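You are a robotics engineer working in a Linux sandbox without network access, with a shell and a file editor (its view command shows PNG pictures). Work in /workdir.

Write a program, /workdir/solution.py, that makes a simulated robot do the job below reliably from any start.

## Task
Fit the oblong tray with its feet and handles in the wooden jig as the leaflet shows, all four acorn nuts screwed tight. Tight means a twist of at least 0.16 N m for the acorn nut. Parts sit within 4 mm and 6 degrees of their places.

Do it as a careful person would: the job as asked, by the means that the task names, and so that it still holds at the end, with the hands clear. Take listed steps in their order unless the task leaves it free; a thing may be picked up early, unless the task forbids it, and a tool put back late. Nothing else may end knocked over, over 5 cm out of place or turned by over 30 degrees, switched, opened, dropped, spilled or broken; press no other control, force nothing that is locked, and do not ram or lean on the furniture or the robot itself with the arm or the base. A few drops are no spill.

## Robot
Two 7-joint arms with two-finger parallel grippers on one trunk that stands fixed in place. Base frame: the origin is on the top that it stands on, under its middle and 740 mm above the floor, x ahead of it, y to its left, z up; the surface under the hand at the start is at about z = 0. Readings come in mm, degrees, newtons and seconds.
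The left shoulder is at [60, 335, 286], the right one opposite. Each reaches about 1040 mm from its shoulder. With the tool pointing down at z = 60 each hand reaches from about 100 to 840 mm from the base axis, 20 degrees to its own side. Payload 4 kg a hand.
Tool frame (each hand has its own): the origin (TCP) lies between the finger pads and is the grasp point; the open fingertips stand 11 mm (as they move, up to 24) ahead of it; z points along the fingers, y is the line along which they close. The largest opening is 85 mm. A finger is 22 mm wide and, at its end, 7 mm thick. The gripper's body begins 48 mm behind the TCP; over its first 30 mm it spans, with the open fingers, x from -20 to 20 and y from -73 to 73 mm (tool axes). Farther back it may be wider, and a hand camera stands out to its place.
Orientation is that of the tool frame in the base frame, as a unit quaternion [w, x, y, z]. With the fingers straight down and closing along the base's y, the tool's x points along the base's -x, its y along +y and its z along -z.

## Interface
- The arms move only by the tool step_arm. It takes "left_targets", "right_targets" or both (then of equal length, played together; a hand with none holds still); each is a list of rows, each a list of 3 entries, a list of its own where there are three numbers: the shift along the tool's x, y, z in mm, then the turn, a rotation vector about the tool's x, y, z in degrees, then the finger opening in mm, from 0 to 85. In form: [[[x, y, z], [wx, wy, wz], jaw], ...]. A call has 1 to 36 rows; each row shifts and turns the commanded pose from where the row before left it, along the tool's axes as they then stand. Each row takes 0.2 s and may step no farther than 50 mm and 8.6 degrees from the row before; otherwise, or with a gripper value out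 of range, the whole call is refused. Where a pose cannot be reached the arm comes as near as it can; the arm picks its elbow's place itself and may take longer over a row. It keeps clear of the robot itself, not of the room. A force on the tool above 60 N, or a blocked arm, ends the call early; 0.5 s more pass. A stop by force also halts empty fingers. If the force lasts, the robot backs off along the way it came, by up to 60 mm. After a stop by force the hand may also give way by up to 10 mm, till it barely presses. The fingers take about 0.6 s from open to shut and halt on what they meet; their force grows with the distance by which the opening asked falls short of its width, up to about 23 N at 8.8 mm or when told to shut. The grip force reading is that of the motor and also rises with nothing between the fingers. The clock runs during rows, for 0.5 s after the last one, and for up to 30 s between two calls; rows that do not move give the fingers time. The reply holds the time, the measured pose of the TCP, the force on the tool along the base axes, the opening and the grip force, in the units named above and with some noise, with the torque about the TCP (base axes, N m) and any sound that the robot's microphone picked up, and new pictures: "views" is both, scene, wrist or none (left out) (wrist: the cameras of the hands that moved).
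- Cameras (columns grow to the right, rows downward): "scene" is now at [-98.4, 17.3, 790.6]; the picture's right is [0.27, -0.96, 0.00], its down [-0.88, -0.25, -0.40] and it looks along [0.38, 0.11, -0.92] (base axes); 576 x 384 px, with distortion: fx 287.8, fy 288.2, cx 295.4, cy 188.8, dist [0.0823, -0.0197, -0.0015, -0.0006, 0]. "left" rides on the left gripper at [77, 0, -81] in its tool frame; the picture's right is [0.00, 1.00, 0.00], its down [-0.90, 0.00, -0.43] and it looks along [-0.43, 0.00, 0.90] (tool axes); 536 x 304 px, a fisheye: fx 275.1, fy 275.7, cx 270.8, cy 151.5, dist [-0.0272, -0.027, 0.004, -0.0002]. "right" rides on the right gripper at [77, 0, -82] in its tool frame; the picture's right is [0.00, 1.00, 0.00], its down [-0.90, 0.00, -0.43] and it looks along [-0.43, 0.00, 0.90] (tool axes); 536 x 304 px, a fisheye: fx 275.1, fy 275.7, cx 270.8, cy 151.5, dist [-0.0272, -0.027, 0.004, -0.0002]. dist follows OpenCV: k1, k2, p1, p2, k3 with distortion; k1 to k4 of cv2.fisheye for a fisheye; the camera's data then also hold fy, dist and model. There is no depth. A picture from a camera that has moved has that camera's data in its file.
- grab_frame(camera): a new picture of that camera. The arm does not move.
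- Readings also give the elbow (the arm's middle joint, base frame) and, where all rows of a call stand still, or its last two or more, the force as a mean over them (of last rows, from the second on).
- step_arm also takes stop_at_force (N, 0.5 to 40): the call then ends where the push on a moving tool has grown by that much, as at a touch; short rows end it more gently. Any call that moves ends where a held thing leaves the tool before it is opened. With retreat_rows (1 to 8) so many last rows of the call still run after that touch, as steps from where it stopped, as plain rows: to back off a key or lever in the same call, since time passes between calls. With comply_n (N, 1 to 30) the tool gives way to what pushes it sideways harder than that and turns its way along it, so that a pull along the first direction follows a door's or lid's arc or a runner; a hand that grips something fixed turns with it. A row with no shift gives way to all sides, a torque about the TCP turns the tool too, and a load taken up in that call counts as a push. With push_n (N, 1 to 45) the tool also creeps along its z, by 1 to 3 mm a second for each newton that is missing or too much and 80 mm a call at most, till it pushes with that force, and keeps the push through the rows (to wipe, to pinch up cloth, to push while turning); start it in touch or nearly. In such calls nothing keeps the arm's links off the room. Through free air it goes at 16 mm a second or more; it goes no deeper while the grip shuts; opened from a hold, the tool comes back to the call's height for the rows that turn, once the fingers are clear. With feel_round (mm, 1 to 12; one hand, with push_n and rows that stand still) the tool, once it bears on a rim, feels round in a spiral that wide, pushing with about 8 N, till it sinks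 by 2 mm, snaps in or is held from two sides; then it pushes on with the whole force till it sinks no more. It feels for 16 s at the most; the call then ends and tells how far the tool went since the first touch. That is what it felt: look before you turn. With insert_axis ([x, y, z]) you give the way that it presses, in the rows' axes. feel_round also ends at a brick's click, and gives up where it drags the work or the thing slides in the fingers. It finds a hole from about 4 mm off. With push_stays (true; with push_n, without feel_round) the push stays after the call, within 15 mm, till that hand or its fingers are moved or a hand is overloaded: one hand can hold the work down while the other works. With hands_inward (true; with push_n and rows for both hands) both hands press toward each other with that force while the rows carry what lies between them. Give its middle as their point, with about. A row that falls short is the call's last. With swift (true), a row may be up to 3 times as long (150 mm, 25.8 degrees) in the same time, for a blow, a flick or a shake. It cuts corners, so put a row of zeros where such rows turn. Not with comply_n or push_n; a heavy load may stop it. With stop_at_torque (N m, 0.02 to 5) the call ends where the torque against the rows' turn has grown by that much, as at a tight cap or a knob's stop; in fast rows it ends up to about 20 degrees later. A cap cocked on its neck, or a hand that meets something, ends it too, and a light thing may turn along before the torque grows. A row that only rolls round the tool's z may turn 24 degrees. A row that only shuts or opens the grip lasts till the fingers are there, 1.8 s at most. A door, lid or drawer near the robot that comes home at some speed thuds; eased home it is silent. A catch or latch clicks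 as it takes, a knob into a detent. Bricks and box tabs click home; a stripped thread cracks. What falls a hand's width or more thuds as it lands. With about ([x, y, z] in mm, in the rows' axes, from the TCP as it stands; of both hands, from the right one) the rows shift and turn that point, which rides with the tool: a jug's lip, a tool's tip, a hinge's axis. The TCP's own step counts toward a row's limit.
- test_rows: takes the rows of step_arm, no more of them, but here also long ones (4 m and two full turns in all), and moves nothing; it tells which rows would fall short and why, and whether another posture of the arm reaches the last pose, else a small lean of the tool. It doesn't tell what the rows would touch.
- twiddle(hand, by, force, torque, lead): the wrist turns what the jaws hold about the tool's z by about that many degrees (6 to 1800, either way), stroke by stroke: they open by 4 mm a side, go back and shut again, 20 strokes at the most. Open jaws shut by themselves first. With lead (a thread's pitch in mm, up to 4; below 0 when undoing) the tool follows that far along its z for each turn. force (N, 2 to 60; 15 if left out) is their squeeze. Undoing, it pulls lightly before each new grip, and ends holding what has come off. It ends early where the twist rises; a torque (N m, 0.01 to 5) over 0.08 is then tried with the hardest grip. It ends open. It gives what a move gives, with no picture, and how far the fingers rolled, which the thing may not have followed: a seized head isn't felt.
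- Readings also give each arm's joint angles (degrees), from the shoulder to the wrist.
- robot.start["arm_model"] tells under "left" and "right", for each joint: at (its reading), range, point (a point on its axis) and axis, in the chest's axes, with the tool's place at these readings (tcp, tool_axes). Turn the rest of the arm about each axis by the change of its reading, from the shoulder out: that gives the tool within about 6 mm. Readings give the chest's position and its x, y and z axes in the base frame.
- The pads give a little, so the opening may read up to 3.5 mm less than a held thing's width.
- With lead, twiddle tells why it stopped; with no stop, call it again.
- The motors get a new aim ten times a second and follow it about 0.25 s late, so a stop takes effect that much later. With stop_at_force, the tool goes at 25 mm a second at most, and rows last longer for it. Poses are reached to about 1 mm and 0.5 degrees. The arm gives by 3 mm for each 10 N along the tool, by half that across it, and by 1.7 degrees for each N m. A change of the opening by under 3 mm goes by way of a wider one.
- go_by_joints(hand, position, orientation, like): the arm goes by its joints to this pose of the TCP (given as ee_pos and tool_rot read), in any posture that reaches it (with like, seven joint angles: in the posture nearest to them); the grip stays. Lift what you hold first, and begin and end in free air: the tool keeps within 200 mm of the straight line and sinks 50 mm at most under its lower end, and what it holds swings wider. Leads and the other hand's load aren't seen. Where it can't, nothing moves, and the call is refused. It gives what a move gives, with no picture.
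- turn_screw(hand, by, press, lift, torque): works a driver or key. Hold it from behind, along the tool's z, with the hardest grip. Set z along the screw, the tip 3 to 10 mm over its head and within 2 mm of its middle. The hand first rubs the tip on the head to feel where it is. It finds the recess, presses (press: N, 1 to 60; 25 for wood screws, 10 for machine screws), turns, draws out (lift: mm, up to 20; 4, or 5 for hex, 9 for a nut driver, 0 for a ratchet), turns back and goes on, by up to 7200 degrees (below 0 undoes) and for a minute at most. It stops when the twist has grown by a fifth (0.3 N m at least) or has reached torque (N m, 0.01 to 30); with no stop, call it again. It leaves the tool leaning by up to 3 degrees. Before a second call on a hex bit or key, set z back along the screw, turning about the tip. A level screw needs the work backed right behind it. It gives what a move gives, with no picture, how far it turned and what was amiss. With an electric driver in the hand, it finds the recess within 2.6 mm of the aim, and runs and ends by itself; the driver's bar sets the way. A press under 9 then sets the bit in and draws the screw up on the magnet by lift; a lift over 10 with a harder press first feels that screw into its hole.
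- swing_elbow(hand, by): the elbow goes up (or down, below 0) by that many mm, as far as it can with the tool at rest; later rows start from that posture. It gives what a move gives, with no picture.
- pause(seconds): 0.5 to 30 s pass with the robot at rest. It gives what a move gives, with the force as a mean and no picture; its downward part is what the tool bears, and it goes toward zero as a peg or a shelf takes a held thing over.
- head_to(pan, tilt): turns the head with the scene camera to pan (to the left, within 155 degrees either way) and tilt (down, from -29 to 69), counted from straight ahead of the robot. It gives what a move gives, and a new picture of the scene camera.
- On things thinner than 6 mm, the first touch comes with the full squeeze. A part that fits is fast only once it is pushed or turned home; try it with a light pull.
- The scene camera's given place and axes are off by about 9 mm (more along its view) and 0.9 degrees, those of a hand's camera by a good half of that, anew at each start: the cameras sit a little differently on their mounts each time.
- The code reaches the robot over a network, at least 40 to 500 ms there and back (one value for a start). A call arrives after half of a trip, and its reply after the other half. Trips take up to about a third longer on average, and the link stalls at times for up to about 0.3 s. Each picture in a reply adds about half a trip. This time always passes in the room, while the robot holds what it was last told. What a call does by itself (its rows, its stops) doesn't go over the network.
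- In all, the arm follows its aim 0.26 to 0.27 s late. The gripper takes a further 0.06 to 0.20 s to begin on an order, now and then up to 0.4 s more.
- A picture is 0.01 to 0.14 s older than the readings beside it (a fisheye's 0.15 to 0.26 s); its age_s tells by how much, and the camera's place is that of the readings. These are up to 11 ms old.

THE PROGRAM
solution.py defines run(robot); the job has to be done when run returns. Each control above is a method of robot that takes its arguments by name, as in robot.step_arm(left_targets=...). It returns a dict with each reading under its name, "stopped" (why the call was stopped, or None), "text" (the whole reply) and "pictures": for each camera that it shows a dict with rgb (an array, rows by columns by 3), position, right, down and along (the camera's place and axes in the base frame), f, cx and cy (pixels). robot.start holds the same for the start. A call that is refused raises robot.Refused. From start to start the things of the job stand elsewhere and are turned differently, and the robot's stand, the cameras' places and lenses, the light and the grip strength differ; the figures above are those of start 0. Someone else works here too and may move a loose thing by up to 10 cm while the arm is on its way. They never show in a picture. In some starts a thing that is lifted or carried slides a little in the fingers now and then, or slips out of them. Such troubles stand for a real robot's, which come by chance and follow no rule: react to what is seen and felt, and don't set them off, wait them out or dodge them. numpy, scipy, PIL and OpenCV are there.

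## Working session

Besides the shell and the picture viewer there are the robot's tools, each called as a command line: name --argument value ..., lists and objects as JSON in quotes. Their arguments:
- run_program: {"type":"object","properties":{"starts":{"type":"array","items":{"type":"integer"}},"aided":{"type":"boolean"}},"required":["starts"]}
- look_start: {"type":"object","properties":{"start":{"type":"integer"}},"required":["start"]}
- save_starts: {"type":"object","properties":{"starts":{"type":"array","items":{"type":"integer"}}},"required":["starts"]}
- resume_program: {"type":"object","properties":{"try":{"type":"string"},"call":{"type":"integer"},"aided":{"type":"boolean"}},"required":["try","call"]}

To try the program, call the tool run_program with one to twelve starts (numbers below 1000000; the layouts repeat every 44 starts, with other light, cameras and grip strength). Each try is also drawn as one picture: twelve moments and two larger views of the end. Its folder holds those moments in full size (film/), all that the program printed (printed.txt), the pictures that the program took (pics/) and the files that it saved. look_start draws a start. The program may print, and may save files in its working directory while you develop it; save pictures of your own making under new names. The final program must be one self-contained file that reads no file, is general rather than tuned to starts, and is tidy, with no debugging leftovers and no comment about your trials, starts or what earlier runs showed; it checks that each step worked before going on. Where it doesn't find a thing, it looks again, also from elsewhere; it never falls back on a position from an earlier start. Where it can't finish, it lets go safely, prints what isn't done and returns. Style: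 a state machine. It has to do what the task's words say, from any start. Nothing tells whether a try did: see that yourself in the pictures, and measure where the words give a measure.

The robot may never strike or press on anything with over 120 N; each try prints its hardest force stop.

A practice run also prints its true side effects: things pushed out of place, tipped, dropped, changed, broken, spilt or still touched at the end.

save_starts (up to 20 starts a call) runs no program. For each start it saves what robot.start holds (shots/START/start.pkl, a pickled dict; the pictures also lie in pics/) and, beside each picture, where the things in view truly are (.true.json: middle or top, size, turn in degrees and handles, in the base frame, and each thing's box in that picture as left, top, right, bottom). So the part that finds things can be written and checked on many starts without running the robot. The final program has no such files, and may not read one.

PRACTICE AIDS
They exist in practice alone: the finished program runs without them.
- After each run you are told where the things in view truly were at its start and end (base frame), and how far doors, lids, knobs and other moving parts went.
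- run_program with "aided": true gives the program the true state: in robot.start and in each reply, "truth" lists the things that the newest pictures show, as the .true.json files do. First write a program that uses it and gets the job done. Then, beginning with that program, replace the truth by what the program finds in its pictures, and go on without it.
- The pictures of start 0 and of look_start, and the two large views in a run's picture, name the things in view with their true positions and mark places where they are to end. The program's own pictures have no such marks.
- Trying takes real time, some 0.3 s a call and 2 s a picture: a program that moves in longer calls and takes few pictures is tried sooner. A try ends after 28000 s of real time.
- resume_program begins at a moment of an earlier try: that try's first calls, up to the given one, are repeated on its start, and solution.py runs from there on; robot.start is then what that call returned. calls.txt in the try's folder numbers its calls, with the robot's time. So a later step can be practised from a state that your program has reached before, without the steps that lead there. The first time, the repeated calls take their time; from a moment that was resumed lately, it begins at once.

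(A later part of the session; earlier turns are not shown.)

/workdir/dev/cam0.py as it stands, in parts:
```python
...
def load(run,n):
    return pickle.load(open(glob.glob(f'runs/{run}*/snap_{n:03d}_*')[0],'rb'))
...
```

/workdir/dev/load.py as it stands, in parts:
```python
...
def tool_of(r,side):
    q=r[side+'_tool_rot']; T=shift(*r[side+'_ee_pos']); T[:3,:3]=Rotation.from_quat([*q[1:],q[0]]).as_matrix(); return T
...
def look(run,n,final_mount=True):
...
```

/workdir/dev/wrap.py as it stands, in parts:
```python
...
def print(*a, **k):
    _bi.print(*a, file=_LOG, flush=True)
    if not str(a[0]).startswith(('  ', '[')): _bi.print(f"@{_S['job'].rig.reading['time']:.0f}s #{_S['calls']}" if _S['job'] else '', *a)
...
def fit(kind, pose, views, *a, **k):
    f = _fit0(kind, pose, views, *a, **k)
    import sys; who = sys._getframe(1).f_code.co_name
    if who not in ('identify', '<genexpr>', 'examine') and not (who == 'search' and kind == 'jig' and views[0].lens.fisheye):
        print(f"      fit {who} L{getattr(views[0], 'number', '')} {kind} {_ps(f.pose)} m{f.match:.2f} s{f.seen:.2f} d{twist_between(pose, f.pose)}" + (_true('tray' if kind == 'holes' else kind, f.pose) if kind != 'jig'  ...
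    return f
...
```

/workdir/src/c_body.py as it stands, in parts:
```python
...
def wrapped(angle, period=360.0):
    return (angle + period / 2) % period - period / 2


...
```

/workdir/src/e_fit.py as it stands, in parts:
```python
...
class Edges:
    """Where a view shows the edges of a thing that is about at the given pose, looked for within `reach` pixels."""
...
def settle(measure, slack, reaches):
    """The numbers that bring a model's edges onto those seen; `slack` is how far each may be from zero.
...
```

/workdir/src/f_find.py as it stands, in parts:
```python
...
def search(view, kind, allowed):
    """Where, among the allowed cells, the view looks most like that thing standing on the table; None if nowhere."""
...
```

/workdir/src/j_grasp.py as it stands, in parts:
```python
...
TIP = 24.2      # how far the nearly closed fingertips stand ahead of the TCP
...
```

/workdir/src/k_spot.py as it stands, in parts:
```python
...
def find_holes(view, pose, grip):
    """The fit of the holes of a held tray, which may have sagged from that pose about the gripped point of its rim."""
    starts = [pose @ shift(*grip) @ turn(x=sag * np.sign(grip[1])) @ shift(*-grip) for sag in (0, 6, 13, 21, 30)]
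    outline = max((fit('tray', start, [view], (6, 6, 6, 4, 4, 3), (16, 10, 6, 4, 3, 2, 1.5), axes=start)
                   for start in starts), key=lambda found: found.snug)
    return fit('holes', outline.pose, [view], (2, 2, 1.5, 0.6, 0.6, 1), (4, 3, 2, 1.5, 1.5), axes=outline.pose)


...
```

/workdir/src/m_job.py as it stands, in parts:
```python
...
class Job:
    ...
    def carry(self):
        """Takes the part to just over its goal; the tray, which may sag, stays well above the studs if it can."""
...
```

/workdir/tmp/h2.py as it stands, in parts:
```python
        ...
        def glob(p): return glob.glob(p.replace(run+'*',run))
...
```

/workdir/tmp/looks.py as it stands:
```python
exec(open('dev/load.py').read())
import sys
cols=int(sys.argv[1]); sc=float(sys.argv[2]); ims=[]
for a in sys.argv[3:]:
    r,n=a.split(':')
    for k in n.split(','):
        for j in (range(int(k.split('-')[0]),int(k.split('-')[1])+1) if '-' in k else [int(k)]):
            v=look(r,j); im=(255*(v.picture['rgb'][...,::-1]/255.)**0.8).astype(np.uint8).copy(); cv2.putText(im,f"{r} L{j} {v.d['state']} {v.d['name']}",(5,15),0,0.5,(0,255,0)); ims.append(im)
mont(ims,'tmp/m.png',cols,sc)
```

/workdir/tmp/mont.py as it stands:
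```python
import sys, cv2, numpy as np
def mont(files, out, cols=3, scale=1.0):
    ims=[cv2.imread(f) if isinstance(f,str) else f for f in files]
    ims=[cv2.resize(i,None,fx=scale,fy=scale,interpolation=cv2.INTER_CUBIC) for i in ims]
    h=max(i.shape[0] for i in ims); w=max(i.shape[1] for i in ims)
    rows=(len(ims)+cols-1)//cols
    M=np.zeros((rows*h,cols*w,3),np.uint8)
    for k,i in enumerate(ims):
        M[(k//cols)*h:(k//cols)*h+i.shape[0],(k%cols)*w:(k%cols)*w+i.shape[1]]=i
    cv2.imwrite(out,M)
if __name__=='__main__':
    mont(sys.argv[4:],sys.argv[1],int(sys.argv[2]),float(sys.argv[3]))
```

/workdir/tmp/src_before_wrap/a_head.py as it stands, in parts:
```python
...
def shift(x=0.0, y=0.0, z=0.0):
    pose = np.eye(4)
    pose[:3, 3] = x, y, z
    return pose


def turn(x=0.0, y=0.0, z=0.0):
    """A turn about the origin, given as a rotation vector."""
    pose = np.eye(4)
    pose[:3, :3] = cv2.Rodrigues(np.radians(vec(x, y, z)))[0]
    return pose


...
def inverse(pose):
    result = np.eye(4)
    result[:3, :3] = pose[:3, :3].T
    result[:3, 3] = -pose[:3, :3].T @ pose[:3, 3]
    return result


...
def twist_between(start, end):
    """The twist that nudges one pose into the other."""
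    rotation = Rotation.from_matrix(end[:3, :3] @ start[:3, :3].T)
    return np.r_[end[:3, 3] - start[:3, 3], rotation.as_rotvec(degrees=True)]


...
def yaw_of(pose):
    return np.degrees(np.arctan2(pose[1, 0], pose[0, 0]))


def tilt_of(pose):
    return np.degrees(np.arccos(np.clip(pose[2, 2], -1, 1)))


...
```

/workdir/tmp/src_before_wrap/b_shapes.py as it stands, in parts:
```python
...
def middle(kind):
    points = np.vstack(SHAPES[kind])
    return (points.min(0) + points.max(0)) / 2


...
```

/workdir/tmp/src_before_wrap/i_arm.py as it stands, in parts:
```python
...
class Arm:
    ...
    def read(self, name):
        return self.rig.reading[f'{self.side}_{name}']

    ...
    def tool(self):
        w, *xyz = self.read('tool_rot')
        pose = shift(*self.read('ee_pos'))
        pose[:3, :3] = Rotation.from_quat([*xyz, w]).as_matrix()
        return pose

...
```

View /workdir/tmp/m.png

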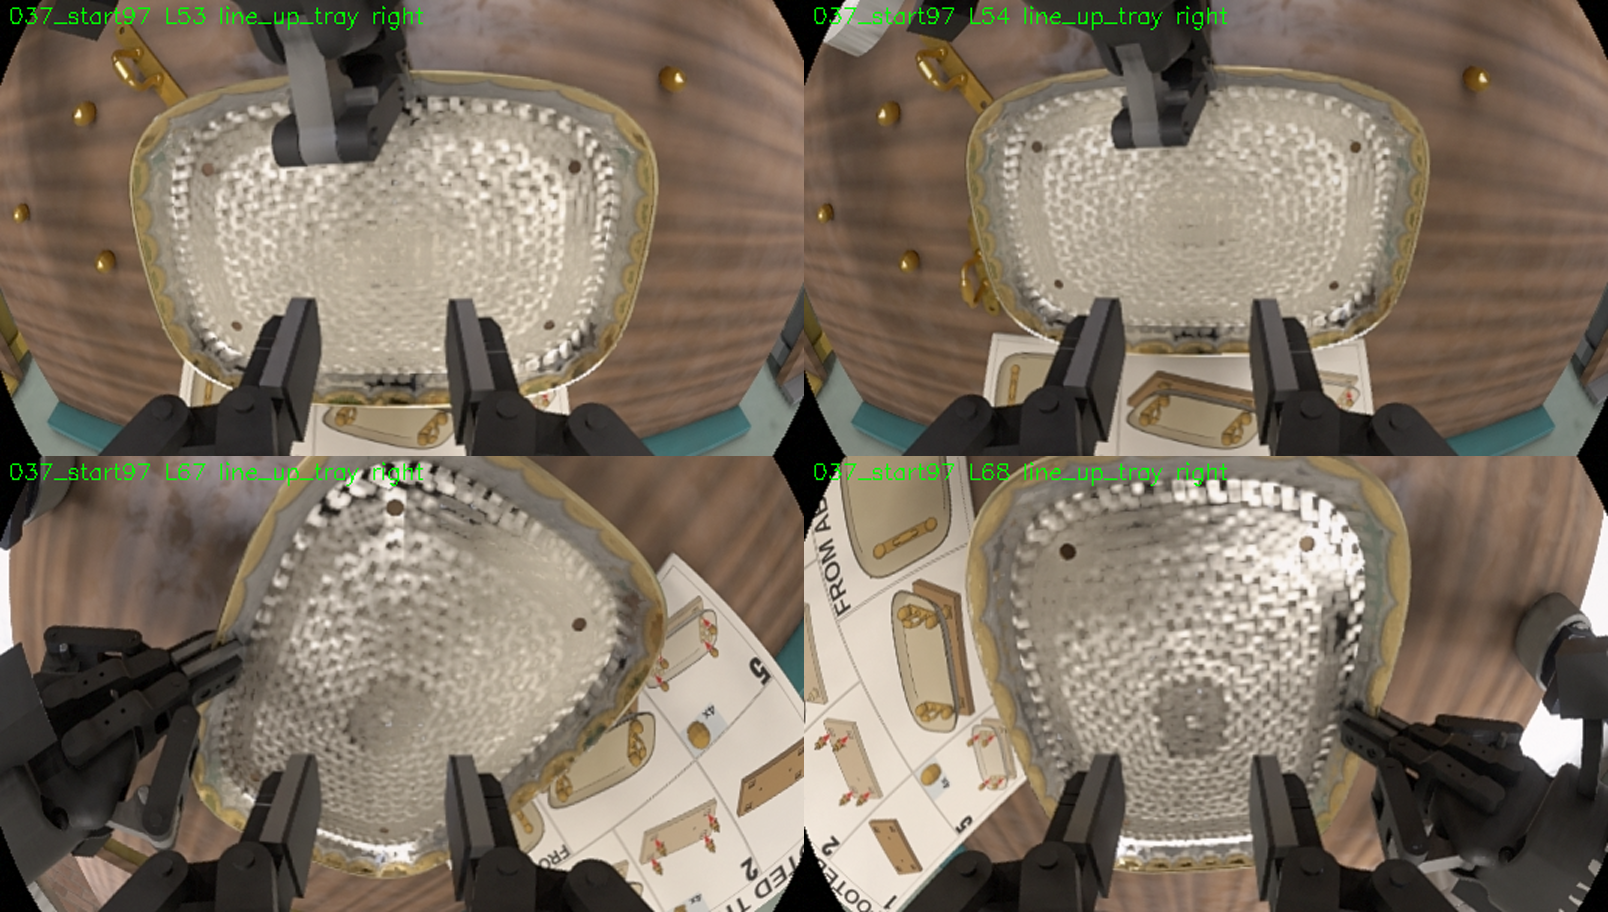

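```bash
cd /workdir && cat > tmp/h1.py <<'E'
exec(open('dev/load.py').read())
import re,os
cases=[]
for D in sorted(_g.glob('/workdir/runs/0[23]*_start*')):
    if not os.path.exists(D+'/log.txt'): continue
    for l in open(D+'/log.txt'):
        m=re.search(r'fit find_holes L(\d+) holes',l)
        if m and 'err[' in l: cases.append((os.path.basename(D),int(m.group(1))))
print(len(cases))
pickle.dump(cases,open('tmp/holes_cases.pkl','wb'))
print(Counter(c[0][:3] for c in cases))
v=look('037_start97',54); print([t for t in v.truth if 'oblong' in t['name']], v.d['load'])
E
python3 tmp/h1.py
```

```text
101
Counter({'037': 58, '036': 38, '035': 5})
[{'name': 'oblong tray', 'centre': [380.0, 0.0, 94.0], 'size': [300.0, 200.0, 24.0], 'yaw': -90.0, 'tilt': 0, 'foot_top_z': [82.0, 106.0]}] {'left': ('tray', array([[ -0.98,  -0.08,  -0.15,  11.28],
       [  0.  ,   0.88,  -0.47, -76.27],
       [  0.17,  -0.47,  -0.87,  73.08],
       [  0.  ,   0.  ,   0.  ,   1.  ]]))}
```

```bash
cd /workdir && cat > tmp/h1.py <<'E'
exec(open('dev/load.py').read())
import re,os
cases=[]
for D in sorted(_g.glob('/workdir/runs/0[123]*_start*')):
    if not os.path.exists(D+'/log.txt'): continue
    st=None
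    for l in open(D+'/log.txt'):
        m=re.match(r'\[\d+s #\d+ cpu\d+\] (\w+)',l)
        if m: st=m.group(1)
        m=re.search(r'fit \w+ L(\d+) holes',l)
        if m and 'err[' in l and st=='line_up_tray': cases.append((os.path.basename(D),int(m.group(1))))
cases=sorted(set(cases)); out=[]
for r,n in cases:
    try:
        v=look(r,n)
        (side,(kind,lp)),=v.d['load'].items()
        t=[t for t in v.truth if 'oblong' in t['name']][0]
        out.append((r,n))
    except Exception as e: pass
print(len(cases),len(out))
pickle.dump(out,open('tmp/holes_cases.pkl','wb'))
print(Counter(c[0][:3] for c in out))
E
python3 tmp/h1.py
cat > tmp/h2.py <<'E'
exec(open('dev/load.py').read())
import sys
def find_new(view, pose, grip):
    starts = [pose @ shift(*grip) @ turn(x=sag * np.sign(grip[1])) @ shift(*-grip) for sag in (0, 6, 13, 21, 30)]
    starts = starts[:2]+[fit('tray', start, [view], (6, 6, 6, 4, 4, 3), (16, 10, 6, 4, 3, 2, 1.5), axes=start).pose for start in starts]
    return [fit('holes', start, [view], (2, 2, 1.5, 0.6, 0.6, 1), (6, 4, 3, 2, 1.5, 1.5), axes=start) for start in starts]
def err(f,t):
    c=carry(f.pose,middle('tray'))-t['centre']
    return f"m{f.match:.2f} s{f.seen:.2f} sn{f.snug:.2f} e[{c[0]:.1f} {c[1]:.1f} {c[2]:.1f} y{wrapped(yaw_of(f.pose)-t['yaw'],180):.1f} t{tilt_of(f.pose)-t['tilt']:.1f}]", max(np.abs(c[:2]).max(),abs(tilt_of(f.pose)-t['tilt']),abs(c[2])/1.5)
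res=[]
for r,n in pickle.load(open('tmp/holes_cases.pkl','rb')):
    v=look(r,n); (side,(kind,lp)),=v.d['load'].items(); tool=tool_of(v.d['last'],side); held=tool@lp
    t=[t for t in v.truth if 'oblong' in t['name']][0]
    grip=carry(inverse(lp),(0,0,TIP-5))
    a=find_holes(v,held,grip); B=find_new(v,held,grip); b=max(B,key=lambda f:f.snug*f.seen)
    (sa,ea),(sb,eb)=err(a,t),err(b,t); res.append((a.match*a.seen,ea,b.match*b.seen,eb,b.snug))
    if max(ea,eb)>2 or min(a.match*a.seen,b.match*b.seen)<0.7: print(r,n,'T',t['tilt'],'OLD',sa,'NEW',B.index(b) if 0 else [f is b for f in B].index(True),sb,flush=True)
R=np.array(res); np.save('tmp/h2.npy',R)
for k in (0,2): print('accepted',(R[:,k]>=0.7).mean(),'bad accepted',((R[:,k]>=0.7)&(R[:,k+1]>2)).sum(),'mean err',R[R[:,k]>=0.7,k+1].mean())
E
time python3 tmp/h2.py
```

```text
269 269
Counter({'037': 58, '031': 38, '036': 38, '034': 32, '027': 28, '032': 27, '033': 24, '026': 14, '030': 5, '035': 5})
026_start2 44 T 1 OLD m0.77 s0.70 sn0.61 e[-0.8 0.8 -0.2 y-0.2 t-0.2] NEW 0 m0.80 s0.68 sn0.64 e[-0.8 1.0 -0.3 y-0.1 t-0.6]
026_start3 45 T 4 OLD m0.53 s1.00 sn0.40 e[-0.9 -0.6 -0.7 y0.0 t0.4] NEW 4 m0.81 s0.78 sn0.62 e[-2.2 -0.4 -7.2 y-0.1 t0.4]
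026_start3 46 T 0 OLD m0.62 s1.00 sn0.43 e[-1.6 -0.8 -0.6 y0.0 t0.4] NEW 3 m0.64 s1.00 sn0.43 e[-1.4 -0.8 -0.6 y-0.1 t0.5]
026_start3 47 T 0 OLD m0.58 s1.00 sn0.41 e[-0.4 -1.1 -2.0 y-0.2 t0.9] NEW 0 m0.53 s1.00 sn0.44 e[-1.2 -1.3 -1.4 y0.2 t0.3]
026_start3 48 T 1 OLD m0.56 s0.96 sn0.41 e[-0.9 -0.6 -2.4 y0.1 t-0.7] NEW 1 m0.78 s0.74 sn0.56 e[-1.2 -0.6 -13.2 y-0.1 t5.1]
027_start11 45 T 4 OLD m0.89 s0.80 sn0.68 e[-1.0 0.1 -0.4 y-0.3 t-0.4] NEW 3 m0.86 s0.80 sn0.67 e[-1.0 0.1 -0.5 y-0.3 t-0.4]
027_start6 59 T 0 OLD m1.00 s0.67 sn0.89 e[0.5 0.9 -1.3 y0.0 t0.6] NEW 3 m1.00 s0.67 sn0.90 e[0.4 0.9 -1.3 y-0.0 t0.6]
030_start12 72 T 1 OLD m0.59 s1.00 sn0.42 e[1.6 -2.5 -7.7 y0.5 t5.0] NEW 2 m0.95 s1.00 sn0.72 e[1.1 -1.3 0.2 y0.0 t0.3]
031_start13 66 T 10 OLD m0.85 s0.79 sn0.68 e[0.8 -0.5 0.1 y-0.2 t0.1] NEW 4 m0.85 s0.79 sn0.71 e[0.9 -0.5 0.1 y-0.1 t0.3]
031_start13 67 T 7 OLD m0.79 s0.79 sn0.60 e[0.8 0.4 -0.2 y0.5 t-0.0] NEW 4 m0.79 s0.79 sn0.60 e[0.9 0.6 -0.4 y0.6 t0.3]
031_start13 68 T 7 OLD m0.85 s0.79 sn0.56 e[0.9 -0.1 -0.0 y0.6 t0.2] NEW 1 m0.85 s0.79 sn0.59 e[1.0 -0.3 1.0 y0.5 t-0.8]
031_start13 69 T 7 OLD m0.79 s0.79 sn0.59 e[0.8 0.1 0.4 y0.3 t0.1] NEW 3 m0.82 s0.79 sn0.61 e[0.9 0.2 0.3 y0.4 t0.2]
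031_start13 70 T 7 OLD m0.73 s0.79 sn0.59 e[0.4 0.7 -0.4 y-0.6 t0.1] NEW 0 m0.89 s0.81 sn0.62 e[-0.9 -2.8 12.9 y-1.1 t-6.8]
031_start17 66 T 4 OLD m1.00 s0.62 sn0.83 e[-0.3 1.4 -1.9 y0.1 t-0.8] NEW 2 m1.00 s0.62 sn0.83 e[-0.3 1.4 -1.9 y0.1 t-0.8]
031_start20 171 T 4 OLD m1.00 s0.62 sn0.90 e[-1.6 0.8 -0.3 y-0.2 t0.1] NEW 2 m1.00 s0.62 sn0.91 e[-1.6 0.8 -0.3 y-0.2 t0.1]
031_start21 133 T 4 OLD m1.00 s0.60 sn0.84 e[-0.3 -2.3 -0.5 y0.3 t-2.2] NEW 2 m1.00 s0.60 sn0.84 e[-0.3 -2.3 -0.5 y0.3 t-2.2]
031_start21 134 T 4 OLD m0.81 s0.84 sn0.56 e[-0.2 0.6 0.4 y0.4 t-0.1] NEW 2 m0.78 s0.84 sn0.58 e[-0.1 0.5 0.5 y0.4 t-0.1]
031_start21 135 T 0 OLD m0.77 s0.83 sn0.65 e[0.1 -0.2 0.2 y0.2 t0.6] NEW 0 m0.81 s0.84 sn0.65 e[0.2 -0.3 0.4 y0.1 t0.3]
031_start24 160 T 7 OLD m0.59 s0.81 sn0.47 e[-0.1 0.9 -0.1 y0.1 t0.0] NEW 3 m0.56 s0.81 sn0.45 e[-0.1 0.9 -0.0 y0.1 t0.0]
031_start24 161 T 7 OLD m0.67 s0.68 sn0.49 e[-0.4 1.3 -0.7 y0.1 t-0.0] NEW 4 m0.84 s0.73 sn0.55 e[-0.5 1.1 -0.5 y0.0 t-0.1]
032_start44 41 T 5 OLD m0.91 s1.00 sn0.78 e[0.1 0.9 -2.7 y0.3 t2.4] NEW 3 m0.93 s1.00 sn0.80 e[0.0 0.8 -0.8 y0.3 t0.5]
032_start47 56 T 4 OLD m0.94 s0.73 sn0.79 e[-0.7 1.1 -1.8 y0.1 t0.2] NEW 2 m0.94 s0.73 sn0.78 e[-0.7 1.1 -1.7 y0.1 t0.2]
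032_start47 57 T 0 OLD m1.00 s0.65 sn0.67 e[-0.7 1.2 -1.4 y0.1 t0.3] NEW 0 m1.00 s0.69 sn0.65 e[-0.7 1.4 -1.9 y0.1 t0.3]
032_start50 62 T 4 OLD m0.67 s1.00 sn0.57 e[1.0 0.6 1.3 y0.1 t-0.7] NEW 3 m0.67 s1.00 sn0.57 e[1.0 0.6 1.3 y0.1 t-0.7]
032_start51 57 T 0 OLD m1.00 s0.69 sn0.81 e[-0.2 1.5 -0.2 y0.1 t0.3] NEW 0 m1.00 s0.69 sn0.83 e[0.0 1.5 -0.1 y0.2 t0.6]
033_start29 59 T 4 OLD m0.64 s1.00 sn0.51 e[-0.5 -3.0 -5.5 y-0.1 t-0.7] NEW 2 m0.64 s1.00 sn0.51 e[-0.5 -3.0 -5.5 y-0.1 t-0.7]
033_start53 52 T 4 OLD m0.97 s0.62 sn0.72 e[0.4 0.1 -0.7 y0.1 t0.0] NEW 2 m1.00 s0.62 sn0.74 e[0.4 0.0 -0.7 y0.1 t0.0]
033_start53 54 T 1 OLD m0.86 s0.82 sn0.70 e[0.9 -4.0 -0.2 y1.2 t8.0] NEW 0 m0.94 s0.80 sn0.74 e[1.4 -0.4 -1.4 y0.2 t-0.6]
033_start53 55 T 9 OLD m0.83 s0.80 sn0.58 e[0.5 -1.5 -0.9 y0.7 t-2.3] NEW 2 m0.83 s0.80 sn0.58 e[0.5 -1.5 -0.9 y0.7 t-2.3]
033_start53 56 T 3 OLD m0.86 s0.81 sn0.65 e[0.4 -4.9 -0.7 y0.7 t4.9] NEW 0 m0.97 s0.80 sn0.74 e[0.6 -1.9 -1.1 y-0.1 t-2.7]
033_start53 57 T 10 OLD m0.85 s0.77 sn0.63 e[0.7 -1.0 -1.1 y0.7 t-1.6] NEW 2 m0.85 s0.77 sn0.61 e[0.8 -1.0 -1.1 y0.6 t-1.6]
033_start53 58 T 1 OLD m0.89 s0.80 sn0.62 e[1.2 -0.4 -1.4 y0.3 t-0.3] NEW 3 m0.92 s0.82 sn0.79 e[0.8 -3.7 0.1 y1.3 t6.1]
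033_start59 70 T 0 OLD m0.64 s1.00 sn0.61 e[0.4 -1.1 -0.7 y0.3 t0.6] NEW 0 m0.82 s1.00 sn0.70 e[0.5 -1.0 0.0 y0.3 t0.1]
034_start53 52 T 4 OLD m1.00 s0.62 sn0.89 e[1.2 0.3 0.2 y-0.0 t0.0] NEW 2 m1.00 s0.62 sn0.86 e[1.2 0.3 0.2 y-0.0 t0.0]
034_start53 53 T 4 OLD m0.97 s0.80 sn0.63 e[0.2 -0.1 -0.3 y-0.1 t1.6] NEW 0 m0.72 s0.80 sn0.63 e[0.1 2.3 -6.9 y0.7 t-3.8]
034_start56 231 T 4 OLD m0.84 s1.00 sn0.65 e[-1.3 -0.1 -1.7 y-0.1 t-1.5] NEW 3 m0.84 s1.00 sn0.66 e[-1.6 0.0 -2.2 y-0.2 t-2.1]
034_start62 50 T 4 OLD m1.00 s0.80 sn0.87 e[2.0 -0.3 -0.7 y0.1 t-0.6] NEW 2 m1.00 s0.80 sn0.87 e[1.9 -0.2 -0.7 y0.0 t-0.5]
034_start64 66 T 0 OLD m0.83 s0.78 sn0.68 e[-1.2 -0.2 -1.1 y-0.1 t1.2] NEW 0 m0.94 s0.78 sn0.74 e[-1.0 -0.4 -0.4 y-0.2 t0.3]
034_start65 64 T 1 OLD m0.74 s0.65 sn0.39 e[1.0 -0.2 1.7 y-0.4 t0.7] NEW 0 m1.00 s0.67 sn0.81 e[0.2 -1.0 -0.3 y-0.2 t-0.6]
035_start56 13 T 4 OLD m0.92 s0.83 sn0.69 e[-0.3 -1.6 -0.3 y0.1 t4.7] NEW 2 m0.92 s0.83 sn0.69 e[-0.3 -1.6 -0.3 y0.1 t4.8]
035_start56 14 T 5 OLD m0.94 s0.78 sn0.68 e[-0.6 0.7 -0.9 y0.2 t0.2] NEW 0 m0.97 s0.80 sn0.69 e[-0.3 -1.3 -0.4 y0.8 t-4.7]
036_start66 62 T 4 OLD m0.60 s0.80 sn0.47 e[-2.1 -1.4 0.9 y0.2 t0.4] NEW 0 m0.80 s0.80 sn0.62 e[-0.9 -1.4 8.8 y1.0 t-3.3]
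036_start67 55 T 4 OLD m0.68 s0.56 sn0.46 e[1.9 1.0 -1.3 y-0.2 t0.7] NEW 1 m0.42 s0.90 sn0.32 e[1.5 -0.9 -14.1 y-0.1 t2.3]
036_start67 56 T 4 OLD m0.34 s1.00 sn0.27 e[5.8 -1.6 -8.5 y0.2 t-0.3] NEW 2 m0.48 s1.00 sn0.41 e[5.9 -2.0 -7.8 y0.0 t0.8]
036_start69 77 T 1 OLD m0.87 s1.00 sn0.69 e[-1.1 -2.0 -0.1 y-0.2 t-0.2] NEW 0 m0.95 s1.00 sn0.76 e[-1.2 -1.7 0.2 y-0.1 t-0.6]
036_start70 122 T 4 OLD m0.68 s1.00 sn0.43 e[0.2 3.1 -10.0 y-0.3 t3.6] NEW 0 m0.67 s1.00 sn0.48 e[0.6 0.8 -3.9 y0.2 t-3.7]
036_start71 52 T 4 OLD m0.83 s0.82 sn0.60 e[-1.7 1.6 0.1 y-0.8 t5.2] NEW 2 m0.83 s0.82 sn0.59 e[-1.7 1.6 0.1 y-0.8 t5.2]
036_start71 53 T 5 OLD m0.93 s0.77 sn0.68 e[-0.9 -0.9 -0.2 y0.2 t0.5] NEW 3 m0.90 s0.77 sn0.69 e[-1.0 -1.0 -0.4 y0.3 t0.7]
036_start72 59 T 1 OLD m0.67 s0.82 sn0.39 e[-0.1 1.0 -5.8 y0.1 t5.8] NEW 0 m0.78 s0.80 sn0.62 e[0.2 1.0 -1.7 y0.3 t-0.4]
036_start72 62 T 1 OLD m0.59 s1.00 sn0.39 e[-2.1 0.8 -11.4 y0.2 t9.2] NEW 3 m0.87 s1.00 sn0.69 e[-0.9 0.6 -0.9 y0.0 t-0.6]
036_start73 44 T 5 OLD m0.58 s0.57 sn0.37 e[0.3 1.2 -0.4 y0.2 t0.2] NEW 4 m0.55 s1.00 sn0.41 e[1.3 -0.5 -13.0 y-0.3 t2.4]
036_start73 45 T 5 OLD m0.59 s1.00 sn0.40 e[3.8 3.4 -7.0 y-0.2 t1.1] NEW 3 m0.65 s1.00 sn0.44 e[3.6 3.2 -6.7 y-0.3 t1.0]
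036_start90 56 T 5 OLD m0.76 s0.80 sn0.53 e[0.1 3.5 -1.5 y-0.9 t-0.7] NEW 3 m0.76 s0.80 sn0.55 e[0.0 3.4 -1.5 y-0.9 t-0.7]
037_start100 51 T 4 OLD m0.97 s0.82 sn0.68 e[-1.0 -2.6 0.2 y0.8 t5.7] NEW 3 m0.97 s0.82 sn0.68 e[-1.1 -2.6 0.3 y0.8 t5.7]
037_start89 70 T 4 OLD m0.37 s1.00 sn0.29 e[-2.8 -0.9 -8.2 y-0.0 t2.2] NEW 1 m0.57 s1.00 sn0.46 e[0.2 -1.9 -17.1 y0.0 t2.2]
037_start92 51 T 4 OLD m0.70 s1.00 sn0.48 e[2.1 -0.3 -7.0 y-0.2 t2.4] NEW 2 m0.70 s1.00 sn0.48 e[2.1 -0.3 -7.0 y-0.2 t2.4]
037_start93 46 T 1 OLD m1.00 s0.56 sn0.87 e[-0.8 0.2 -0.3 y0.2 t-0.6] NEW 2 m1.00 s0.56 sn0.89 e[-0.9 0.2 -0.3 y0.3 t-0.4]
037_start93 47 T 1 OLD m0.70 s1.00 sn0.53 e[2.4 1.3 0.6 y-1.0 t7.5] NEW 0 m0.98 s1.00 sn0.77 e[-0.3 0.3 0.0 y-0.1 t-0.5]
037_start95 59 T 3 OLD m0.83 s0.80 sn0.56 e[1.8 -0.3 -0.8 y0.2 t0.8] NEW 3 m0.77 s0.80 sn0.54 e[1.7 -0.3 -0.8 y0.2 t0.7]
037_start95 60 T 3 OLD m0.62 s0.79 sn0.44 e[0.7 -1.7 -10.5 y0.6 t0.3] NEW 3 m0.97 s0.80 sn0.65 e[1.7 -0.3 -0.1 y0.1 t1.1]
037_start96 48 T 2 OLD m0.84 s0.70 sn0.47 e[1.3 1.5 0.1 y0.1 t-1.2] NEW 3 m0.88 s0.73 sn0.58 e[5.5 3.1 1.4 y-1.0 t9.7]
037_start96 49 T 2 OLD m0.77 s0.70 sn0.46 e[1.9 1.7 0.4 y0.1 t-1.7] NEW 4 m0.91 s0.77 sn0.61 e[5.2 2.7 0.4 y-1.1 t9.3]
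037_start97 54 T 0 OLD m0.78 s1.00 sn0.58 e[-0.3 -4.7 -3.0 y1.6 t8.2] NEW 0 m1.00 s1.00 sn0.89 e[-0.3 -0.4 -0.7 y0.0 t0.2]
037_start97 56 T 0 OLD m0.78 s1.00 sn0.57 e[-0.2 -5.2 -2.5 y1.7 t8.4] NEW 0 m1.00 s1.00 sn0.91 e[-0.1 -0.9 -0.4 y0.2 t0.2]
037_start97 60 T 0 OLD m0.78 s1.00 sn0.52 e[-0.5 5.5 4.3 y-1.9 t8.7] NEW 0 m1.00 s1.00 sn0.87 e[0.5 -0.8 -1.2 y0.0 t0.2]
037_start97 67 T 4 OLD m0.54 s1.00 sn0.45 e[1.3 -2.8 -9.6 y-0.1 t1.9] NEW 2 m0.57 s1.00 sn0.44 e[1.3 -2.8 -9.6 y-0.1 t2.0]
037_start97 68 T 4 OLD m0.48 s0.66 sn0.37 e[-1.4 1.4 -7.1 y-0.8 t-0.2] NEW 0 m0.79 s0.79 sn0.54 e[-0.6 0.1 -4.1 y1.2 t-2.5]
037_start99 49 T 4 OLD m0.72 s0.58 sn0.53 e[5.9 -0.9 -4.6 y-1.8 t3.7] NEW 3 m0.79 s0.56 sn0.56 e[2.7 -1.3 -5.4 y-0.8 t-0.5]
037_start99 50 T 4 OLD m0.47 s1.00 sn0.30 e[4.1 -1.8 -6.1 y0.6 t-2.0] NEW 4 m0.45 s1.00 sn0.32 e[4.5 -2.3 -9.9 y0.6 t-0.9]
037_start99 51 T 4 OLD m0.69 s0.67 sn0.46 e[4.5 -1.4 -4.6 y-1.2 t1.3] NEW 5 m0.70 s0.70 sn0.48 e[5.4 -1.3 -5.0 y-1.5 t2.7]
accepted 0.7992565055762082 bad accepted 10 mean err 1.183913573829359
accepted 0.8178438661710037 bad accepted 8 mean err 1.1077799690860597
real	1m45.152s
user	1m42.816s
sys	0m0.308s
```

```bash
cd /workdir && python3 tmp/looks.py 3 1.0 026_start3:45,47 031_start13:70 033_start29:59 033_start53:54 036_start67:55,56 036_start71:52 036_start73:45 037_start100:51 037_start96:48 037_start99:49
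```

```text
(no output)
```

View /workdir/tmp/m.png

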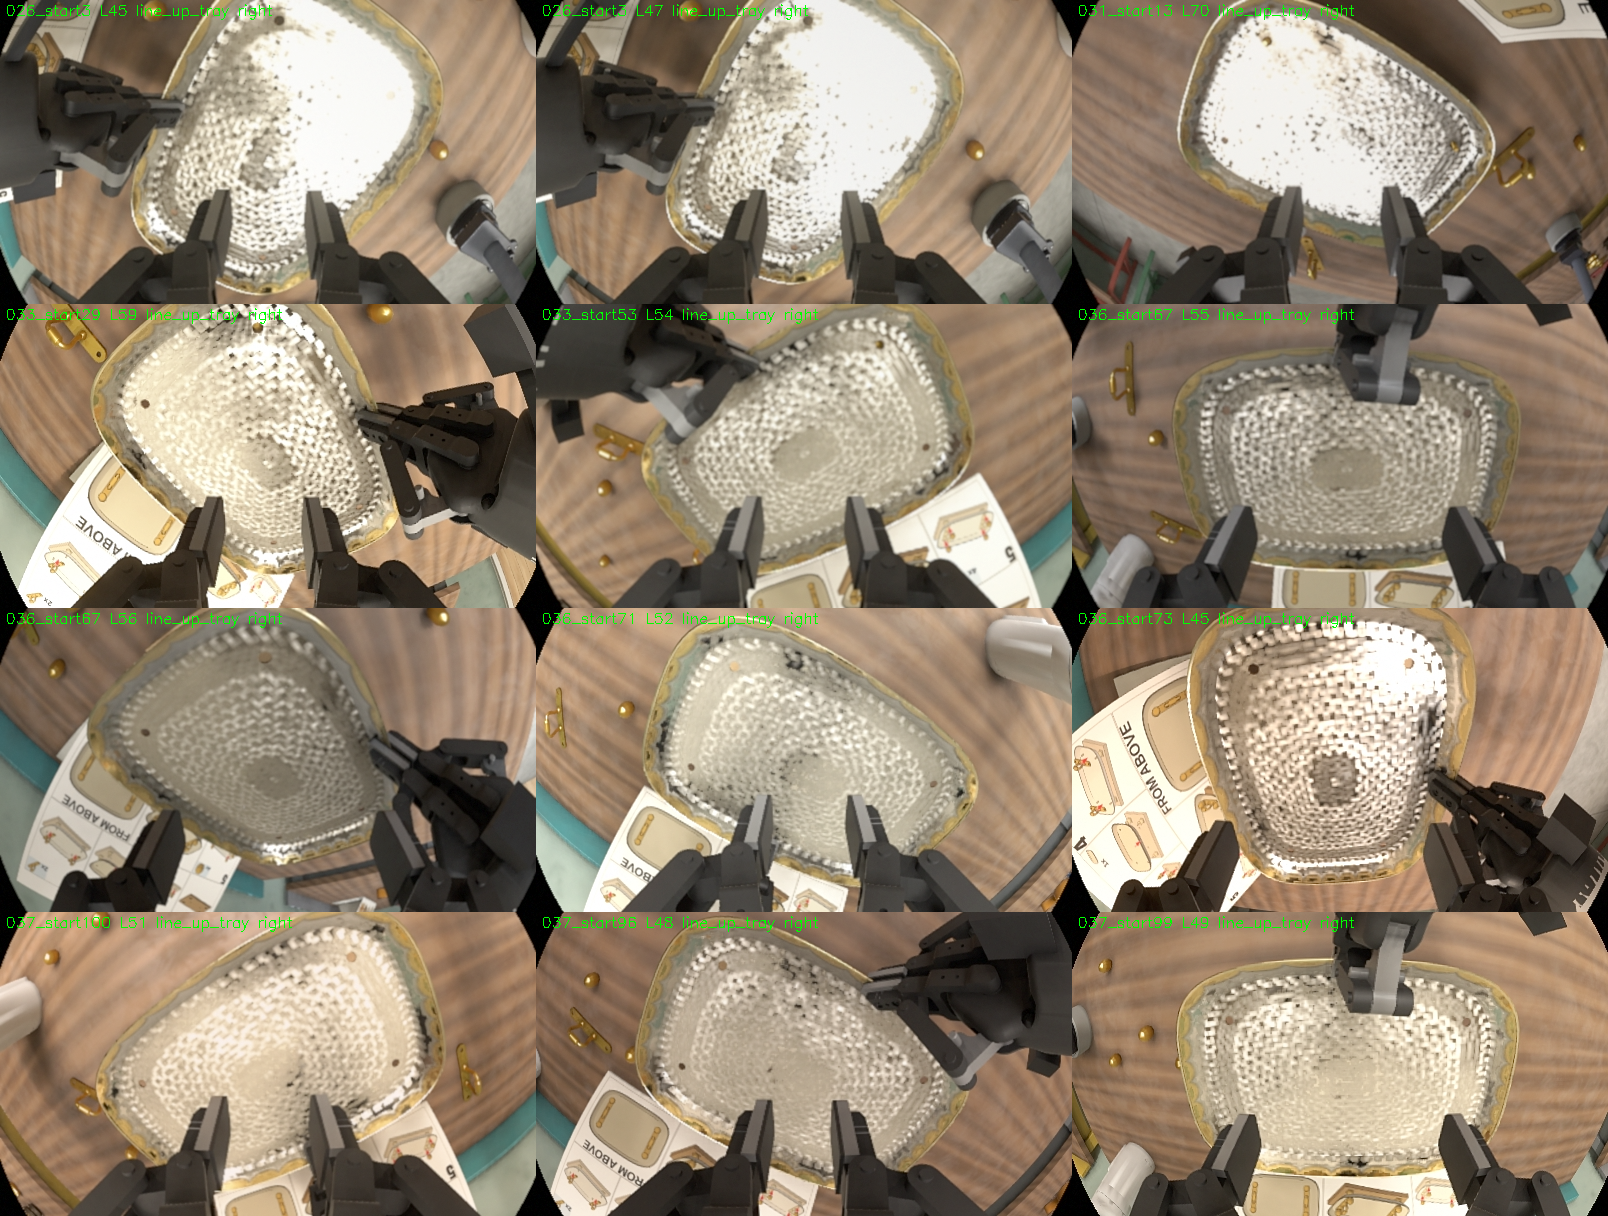

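```bash
cd /workdir && cat > tmp/h3.py <<'E'
exec(open('dev/load.py').read())
import sys
def fit2(kinds, pose, views, slack, reaches, pivot, weights=None):
    def moved(twist):
        return pivot @ shift(*twist[:3]) @ turn(*twist[3:]) @ inverse(pivot) @ pose
    def measure(twist, reach):
        edges[:] = [Edges(view, kind, moved(twist), reach if kind=='tray' else min(reach,6)) for view in views for kind in kinds]
        return misfit
    def misfit(twist):
        return np.concatenate([seen.misfit(moved(twist)) for seen in edges])
    edges = []
    twist = settle(measure, slack, reaches)
    return moved(twist)
def score(kind,pose,view):
    e=Edges(view,kind,pose,1.5); errors=np.abs(e.misfit(pose))
    return np.count_nonzero(errors<1)/max(e.expected,1), e.expected/e.total, np.sum(1/(1+(errors/0.5)**2))/max(e.expected,1)
def feats(v,P,held,grip,t):
    c=carry(P,middle('tray'))-t['centre']
    d=inverse(held)@P
    return [*score('holes',P,v),*score('tray',P,v),*(carry(d,grip)-grip),*twist_between(np.eye(4),d)[3:]*(np.sign(grip[1]),1,1),*c,wrapped(yaw_of(P)-t['yaw'],180),tilt_of(P)-t['tilt']]
res={}
part=int(sys.argv[1])
for r,n in pickle.load(open('tmp/holes_cases.pkl','rb'))[part::2]:
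    v=look(r,n); (side,(kind,lp)),=v.d['load'].items(); tool=tool_of(v.d['last'],side); held=tool@lp
    t=[t for t in v.truth if 'oblong' in t['name']][0]
    grip=carry(inverse(lp),(0,0,TIP-5)); out={}
    starts = [held @ shift(*grip) @ turn(x=sag * np.sign(grip[1])) @ shift(*-grip) for sag in (0, 5, 13, 21, 30)]
    for k,s in enumerate(starts):
        o=fit('tray', s, [v], (6, 6, 6, 4, 4, 3), (16, 10, 6, 4, 3, 2, 1.5), axes=s).pose
        out['old',k]=fit('holes', o, [v], (2, 2, 1.5, 0.6, 0.6, 1), (4, 3, 2, 1.5, 1.5), axes=o).pose
        o=fit2(['tray'], s, [v], (0.4,0.4,0.4,1,0.3,0.3), (12, 8, 5, 3, 2, 1.5), s@shift(*grip))
        out['rim',k]=o
        out['rimholes',k]=fit2(['holes'], o, [v], (0.6,0.6,0.6,0.4,0.3,0.3), (6,4, 3, 2, 1.5, 1.5), o@shift(*grip))
        out['rimjoint',k]=j=fit2(['holes','tray'], o, [v], (1,1,1,1,1,1), (5, 3, 2, 1.5), o@shift(*grip))
        out['rimjointholes',k]=fit2(['holes'], j, [v], (0.5,0.5,0.3,0.15,0.15,0.3), (3, 2, 1.5), j@shift(*middle('holes')))
        if k<2:
            out['direct',k]=j=fit2(['holes'], s, [v], (0.6,0.6,0.6,1,0.3,0.3), (6,6,4, 3, 2, 1.5, 1.5), s@shift(*grip))
    res[r,n]={k:feats(v,P,held,grip,t) for k,P in out.items()}
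pickle.dump(res,open(f'tmp/h3_{part}.pkl','wb'))
E
export OMP_NUM_THREADS=1 OPENBLAS_NUM_THREADS=1; time (python3 tmp/h3.py 0 & python3 tmp/h3.py 1; wait)
cat > tmp/h4.py <<'E'
import pickle,numpy as np
np.set_printoptions(precision=2,suppress=True,linewidth=220)
R={**pickle.load(open('tmp/h3_0.pkl','rb')),**pickle.load(open('tmp/h3_1.pkl','rb'))}
def err(f): return max(np.abs(f[12:14]).max(),abs(f[14])/1.5,abs(f[16]))
def ev(name,fams,sc,show=False):
    A=[]
    for c,d in R.items():
        k=max((k for k in d if k[0] in fams),key=lambda k:sc(np.array(d[k]))); f=np.array(d[k]); A.append((f[0]*f[1],err(f),np.hypot(*f[12:14])))
        if show and (err(f)>2): print('  ',c,k,f)
    A=np.array(A); ok=A[:,0]>=0.7
    print(f"{name:28s} acc {ok.mean():.2f} bad>2 {(A[ok,1]>2).sum()} bad>3 {(A[ok,1]>3).sum()} mean {A[ok,1].mean():.2f} xy {A[ok,2].mean():.2f} | all: bad>2 {(A[:,1]>2).sum()} bad>3 {(A[:,1]>3).sum()} | acc.55 {(A[:,0]>=.55).mean():.2f} bad>3 {(A[A[:,0]>=.55,1]>3).sum()}")
H=lambda f:f[1]*f[2]; O=lambda f:f[4]*f[5]; G=lambda f:np.sum(f[6:9]**2)
if __name__=='__main__':
  for fams in (['old'],['rim'],['rimholes'],['rimjoint'],['rimjointholes'],['direct'],['rimholes','direct'],['rimjointholes','direct']):
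    for nm,sc in (('H',H),('H+O',lambda f:H(f)+O(f)),('H+O-G',lambda f:H(f)+O(f)-G(f)/200)):
        ev('+'.join(fams)+' '+nm,fams,sc)
E
python3 tmp/h4.py
```

```text
old H                        acc 0.81 bad>2 10 bad>3 9 mean 1.21 xy 1.13 | all: bad>2 31 bad>3 28 | acc.55 0.94 bad>3 17
old H+O                      acc 0.81 bad>2 9 bad>3 8 mean 1.18 xy 1.12 | all: bad>2 27 bad>3 23 | acc.55 0.94 bad>3 14
old H+O-G                    acc 0.80 bad>2 6 bad>3 6 mean 1.11 xy 1.09 | all: bad>2 28 bad>3 26 | acc.55 0.91 bad>3 12
rim H                        acc 0.43 bad>2 4 bad>3 0 mean 1.06 xy 1.09 | all: bad>2 54 bad>3 31 | acc.55 0.65 bad>3 1
rim H+O                      acc 0.43 bad>2 4 bad>3 0 mean 1.07 xy 1.10 | all: bad>2 53 bad>3 27 | acc.55 0.64 bad>3 1
rim H+O-G                    acc 0.43 bad>2 4 bad>3 0 mean 1.07 xy 1.10 | all: bad>2 53 bad>3 27 | acc.55 0.64 bad>3 1
rimholes H                   acc 0.74 bad>2 9 bad>3 3 mean 1.06 xy 1.04 | all: bad>2 39 bad>3 29 | acc.55 0.87 bad>3 7
rimholes H+O                 acc 0.72 bad>2 10 bad>3 2 mean 1.05 xy 1.04 | all: bad>2 41 bad>3 27 | acc.55 0.86 bad>3 6
rimholes H+O-G               acc 0.72 bad>2 9 bad>3 2 mean 1.04 xy 1.04 | all: bad>2 40 bad>3 27 | acc.55 0.86 bad>3 6
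rimjoint H                   acc 0.61 bad>2 4 bad>3 0 mean 1.00 xy 1.06 | all: bad>2 36 bad>3 26 | acc.55 0.81 bad>3 4
rimjoint H+O                 acc 0.61 bad>2 5 bad>3 0 mean 1.01 xy 1.06 | all: bad>2 35 bad>3 24 | acc.55 0.81 bad>3 3
rimjoint H+O-G               acc 0.61 bad>2 5 bad>3 0 mean 1.01 xy 1.07 | all: bad>2 35 bad>3 24 | acc.55 0.81 bad>3 3
rimjointholes H              acc 0.70 bad>2 3 bad>3 1 mean 0.98 xy 1.03 | all: bad>2 32 bad>3 20 | acc.55 0.88 bad>3 3
rimjointholes H+O            acc 0.70 bad>2 2 bad>3 1 mean 0.98 xy 1.03 | all: bad>2 31 bad>3 20 | acc.55 0.88 bad>3 3
rimjointholes H+O-G          acc 0.70 bad>2 2 bad>3 1 mean 0.98 xy 1.03 | all: bad>2 31 bad>3 20 | acc.55 0.88 bad>3 3
direct H                     acc 0.68 bad>2 7 bad>3 2 mean 1.09 xy 1.07 | all: bad>2 59 bad>3 39 | acc.55 0.83 bad>3 13
direct H+O                   acc 0.68 bad>2 7 bad>3 2 mean 1.08 xy 1.06 | all: bad>2 59 bad>3 38 | acc.55 0.83 bad>3 13
direct H+O-G                 acc 0.68 bad>2 7 bad>3 2 mean 1.08 xy 1.06 | all: bad>2 59 bad>3 38 | acc.55 0.83 bad>3 13
rimholes+direct H            acc 0.77 bad>2 10 bad>3 4 mean 1.09 xy 1.06 | all: bad>2 33 bad>3 22 | acc.55 0.91 bad>3 9
rimholes+direct H+O          acc 0.75 bad>2 8 bad>3 2 mean 1.05 xy 1.05 | all: bad>2 32 bad>3 20 | acc.55 0.89 bad>3 6
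rimholes+direct H+O-G        acc 0.75 bad>2 7 bad>3 2 mean 1.04 xy 1.04 | all: bad>2 31 bad>3 20 | acc.55 0.89 bad>3 6
rimjointholes+direct H       acc 0.79 bad>2 7 bad>3 3 mean 1.03 xy 1.06 | all: bad>2 26 bad>3 13 | acc.55 0.95 bad>3 8
rimjointholes+direct H+O     acc 0.76 bad>2 4 bad>3 1 mean 0.99 xy 1.04 | all: bad>2 24 bad>3 11 | acc.55 0.93 bad>3 3
rimjointholes+direct H+O-G   acc 0.76 bad>2 4 bad>3 1 mean 0.99 xy 1.04 | all: bad>2 24 bad>3 11 | acc.55 0.93 bad>3 3
real	1m21.429s
user	2m36.947s
sys	0m0.452s
```

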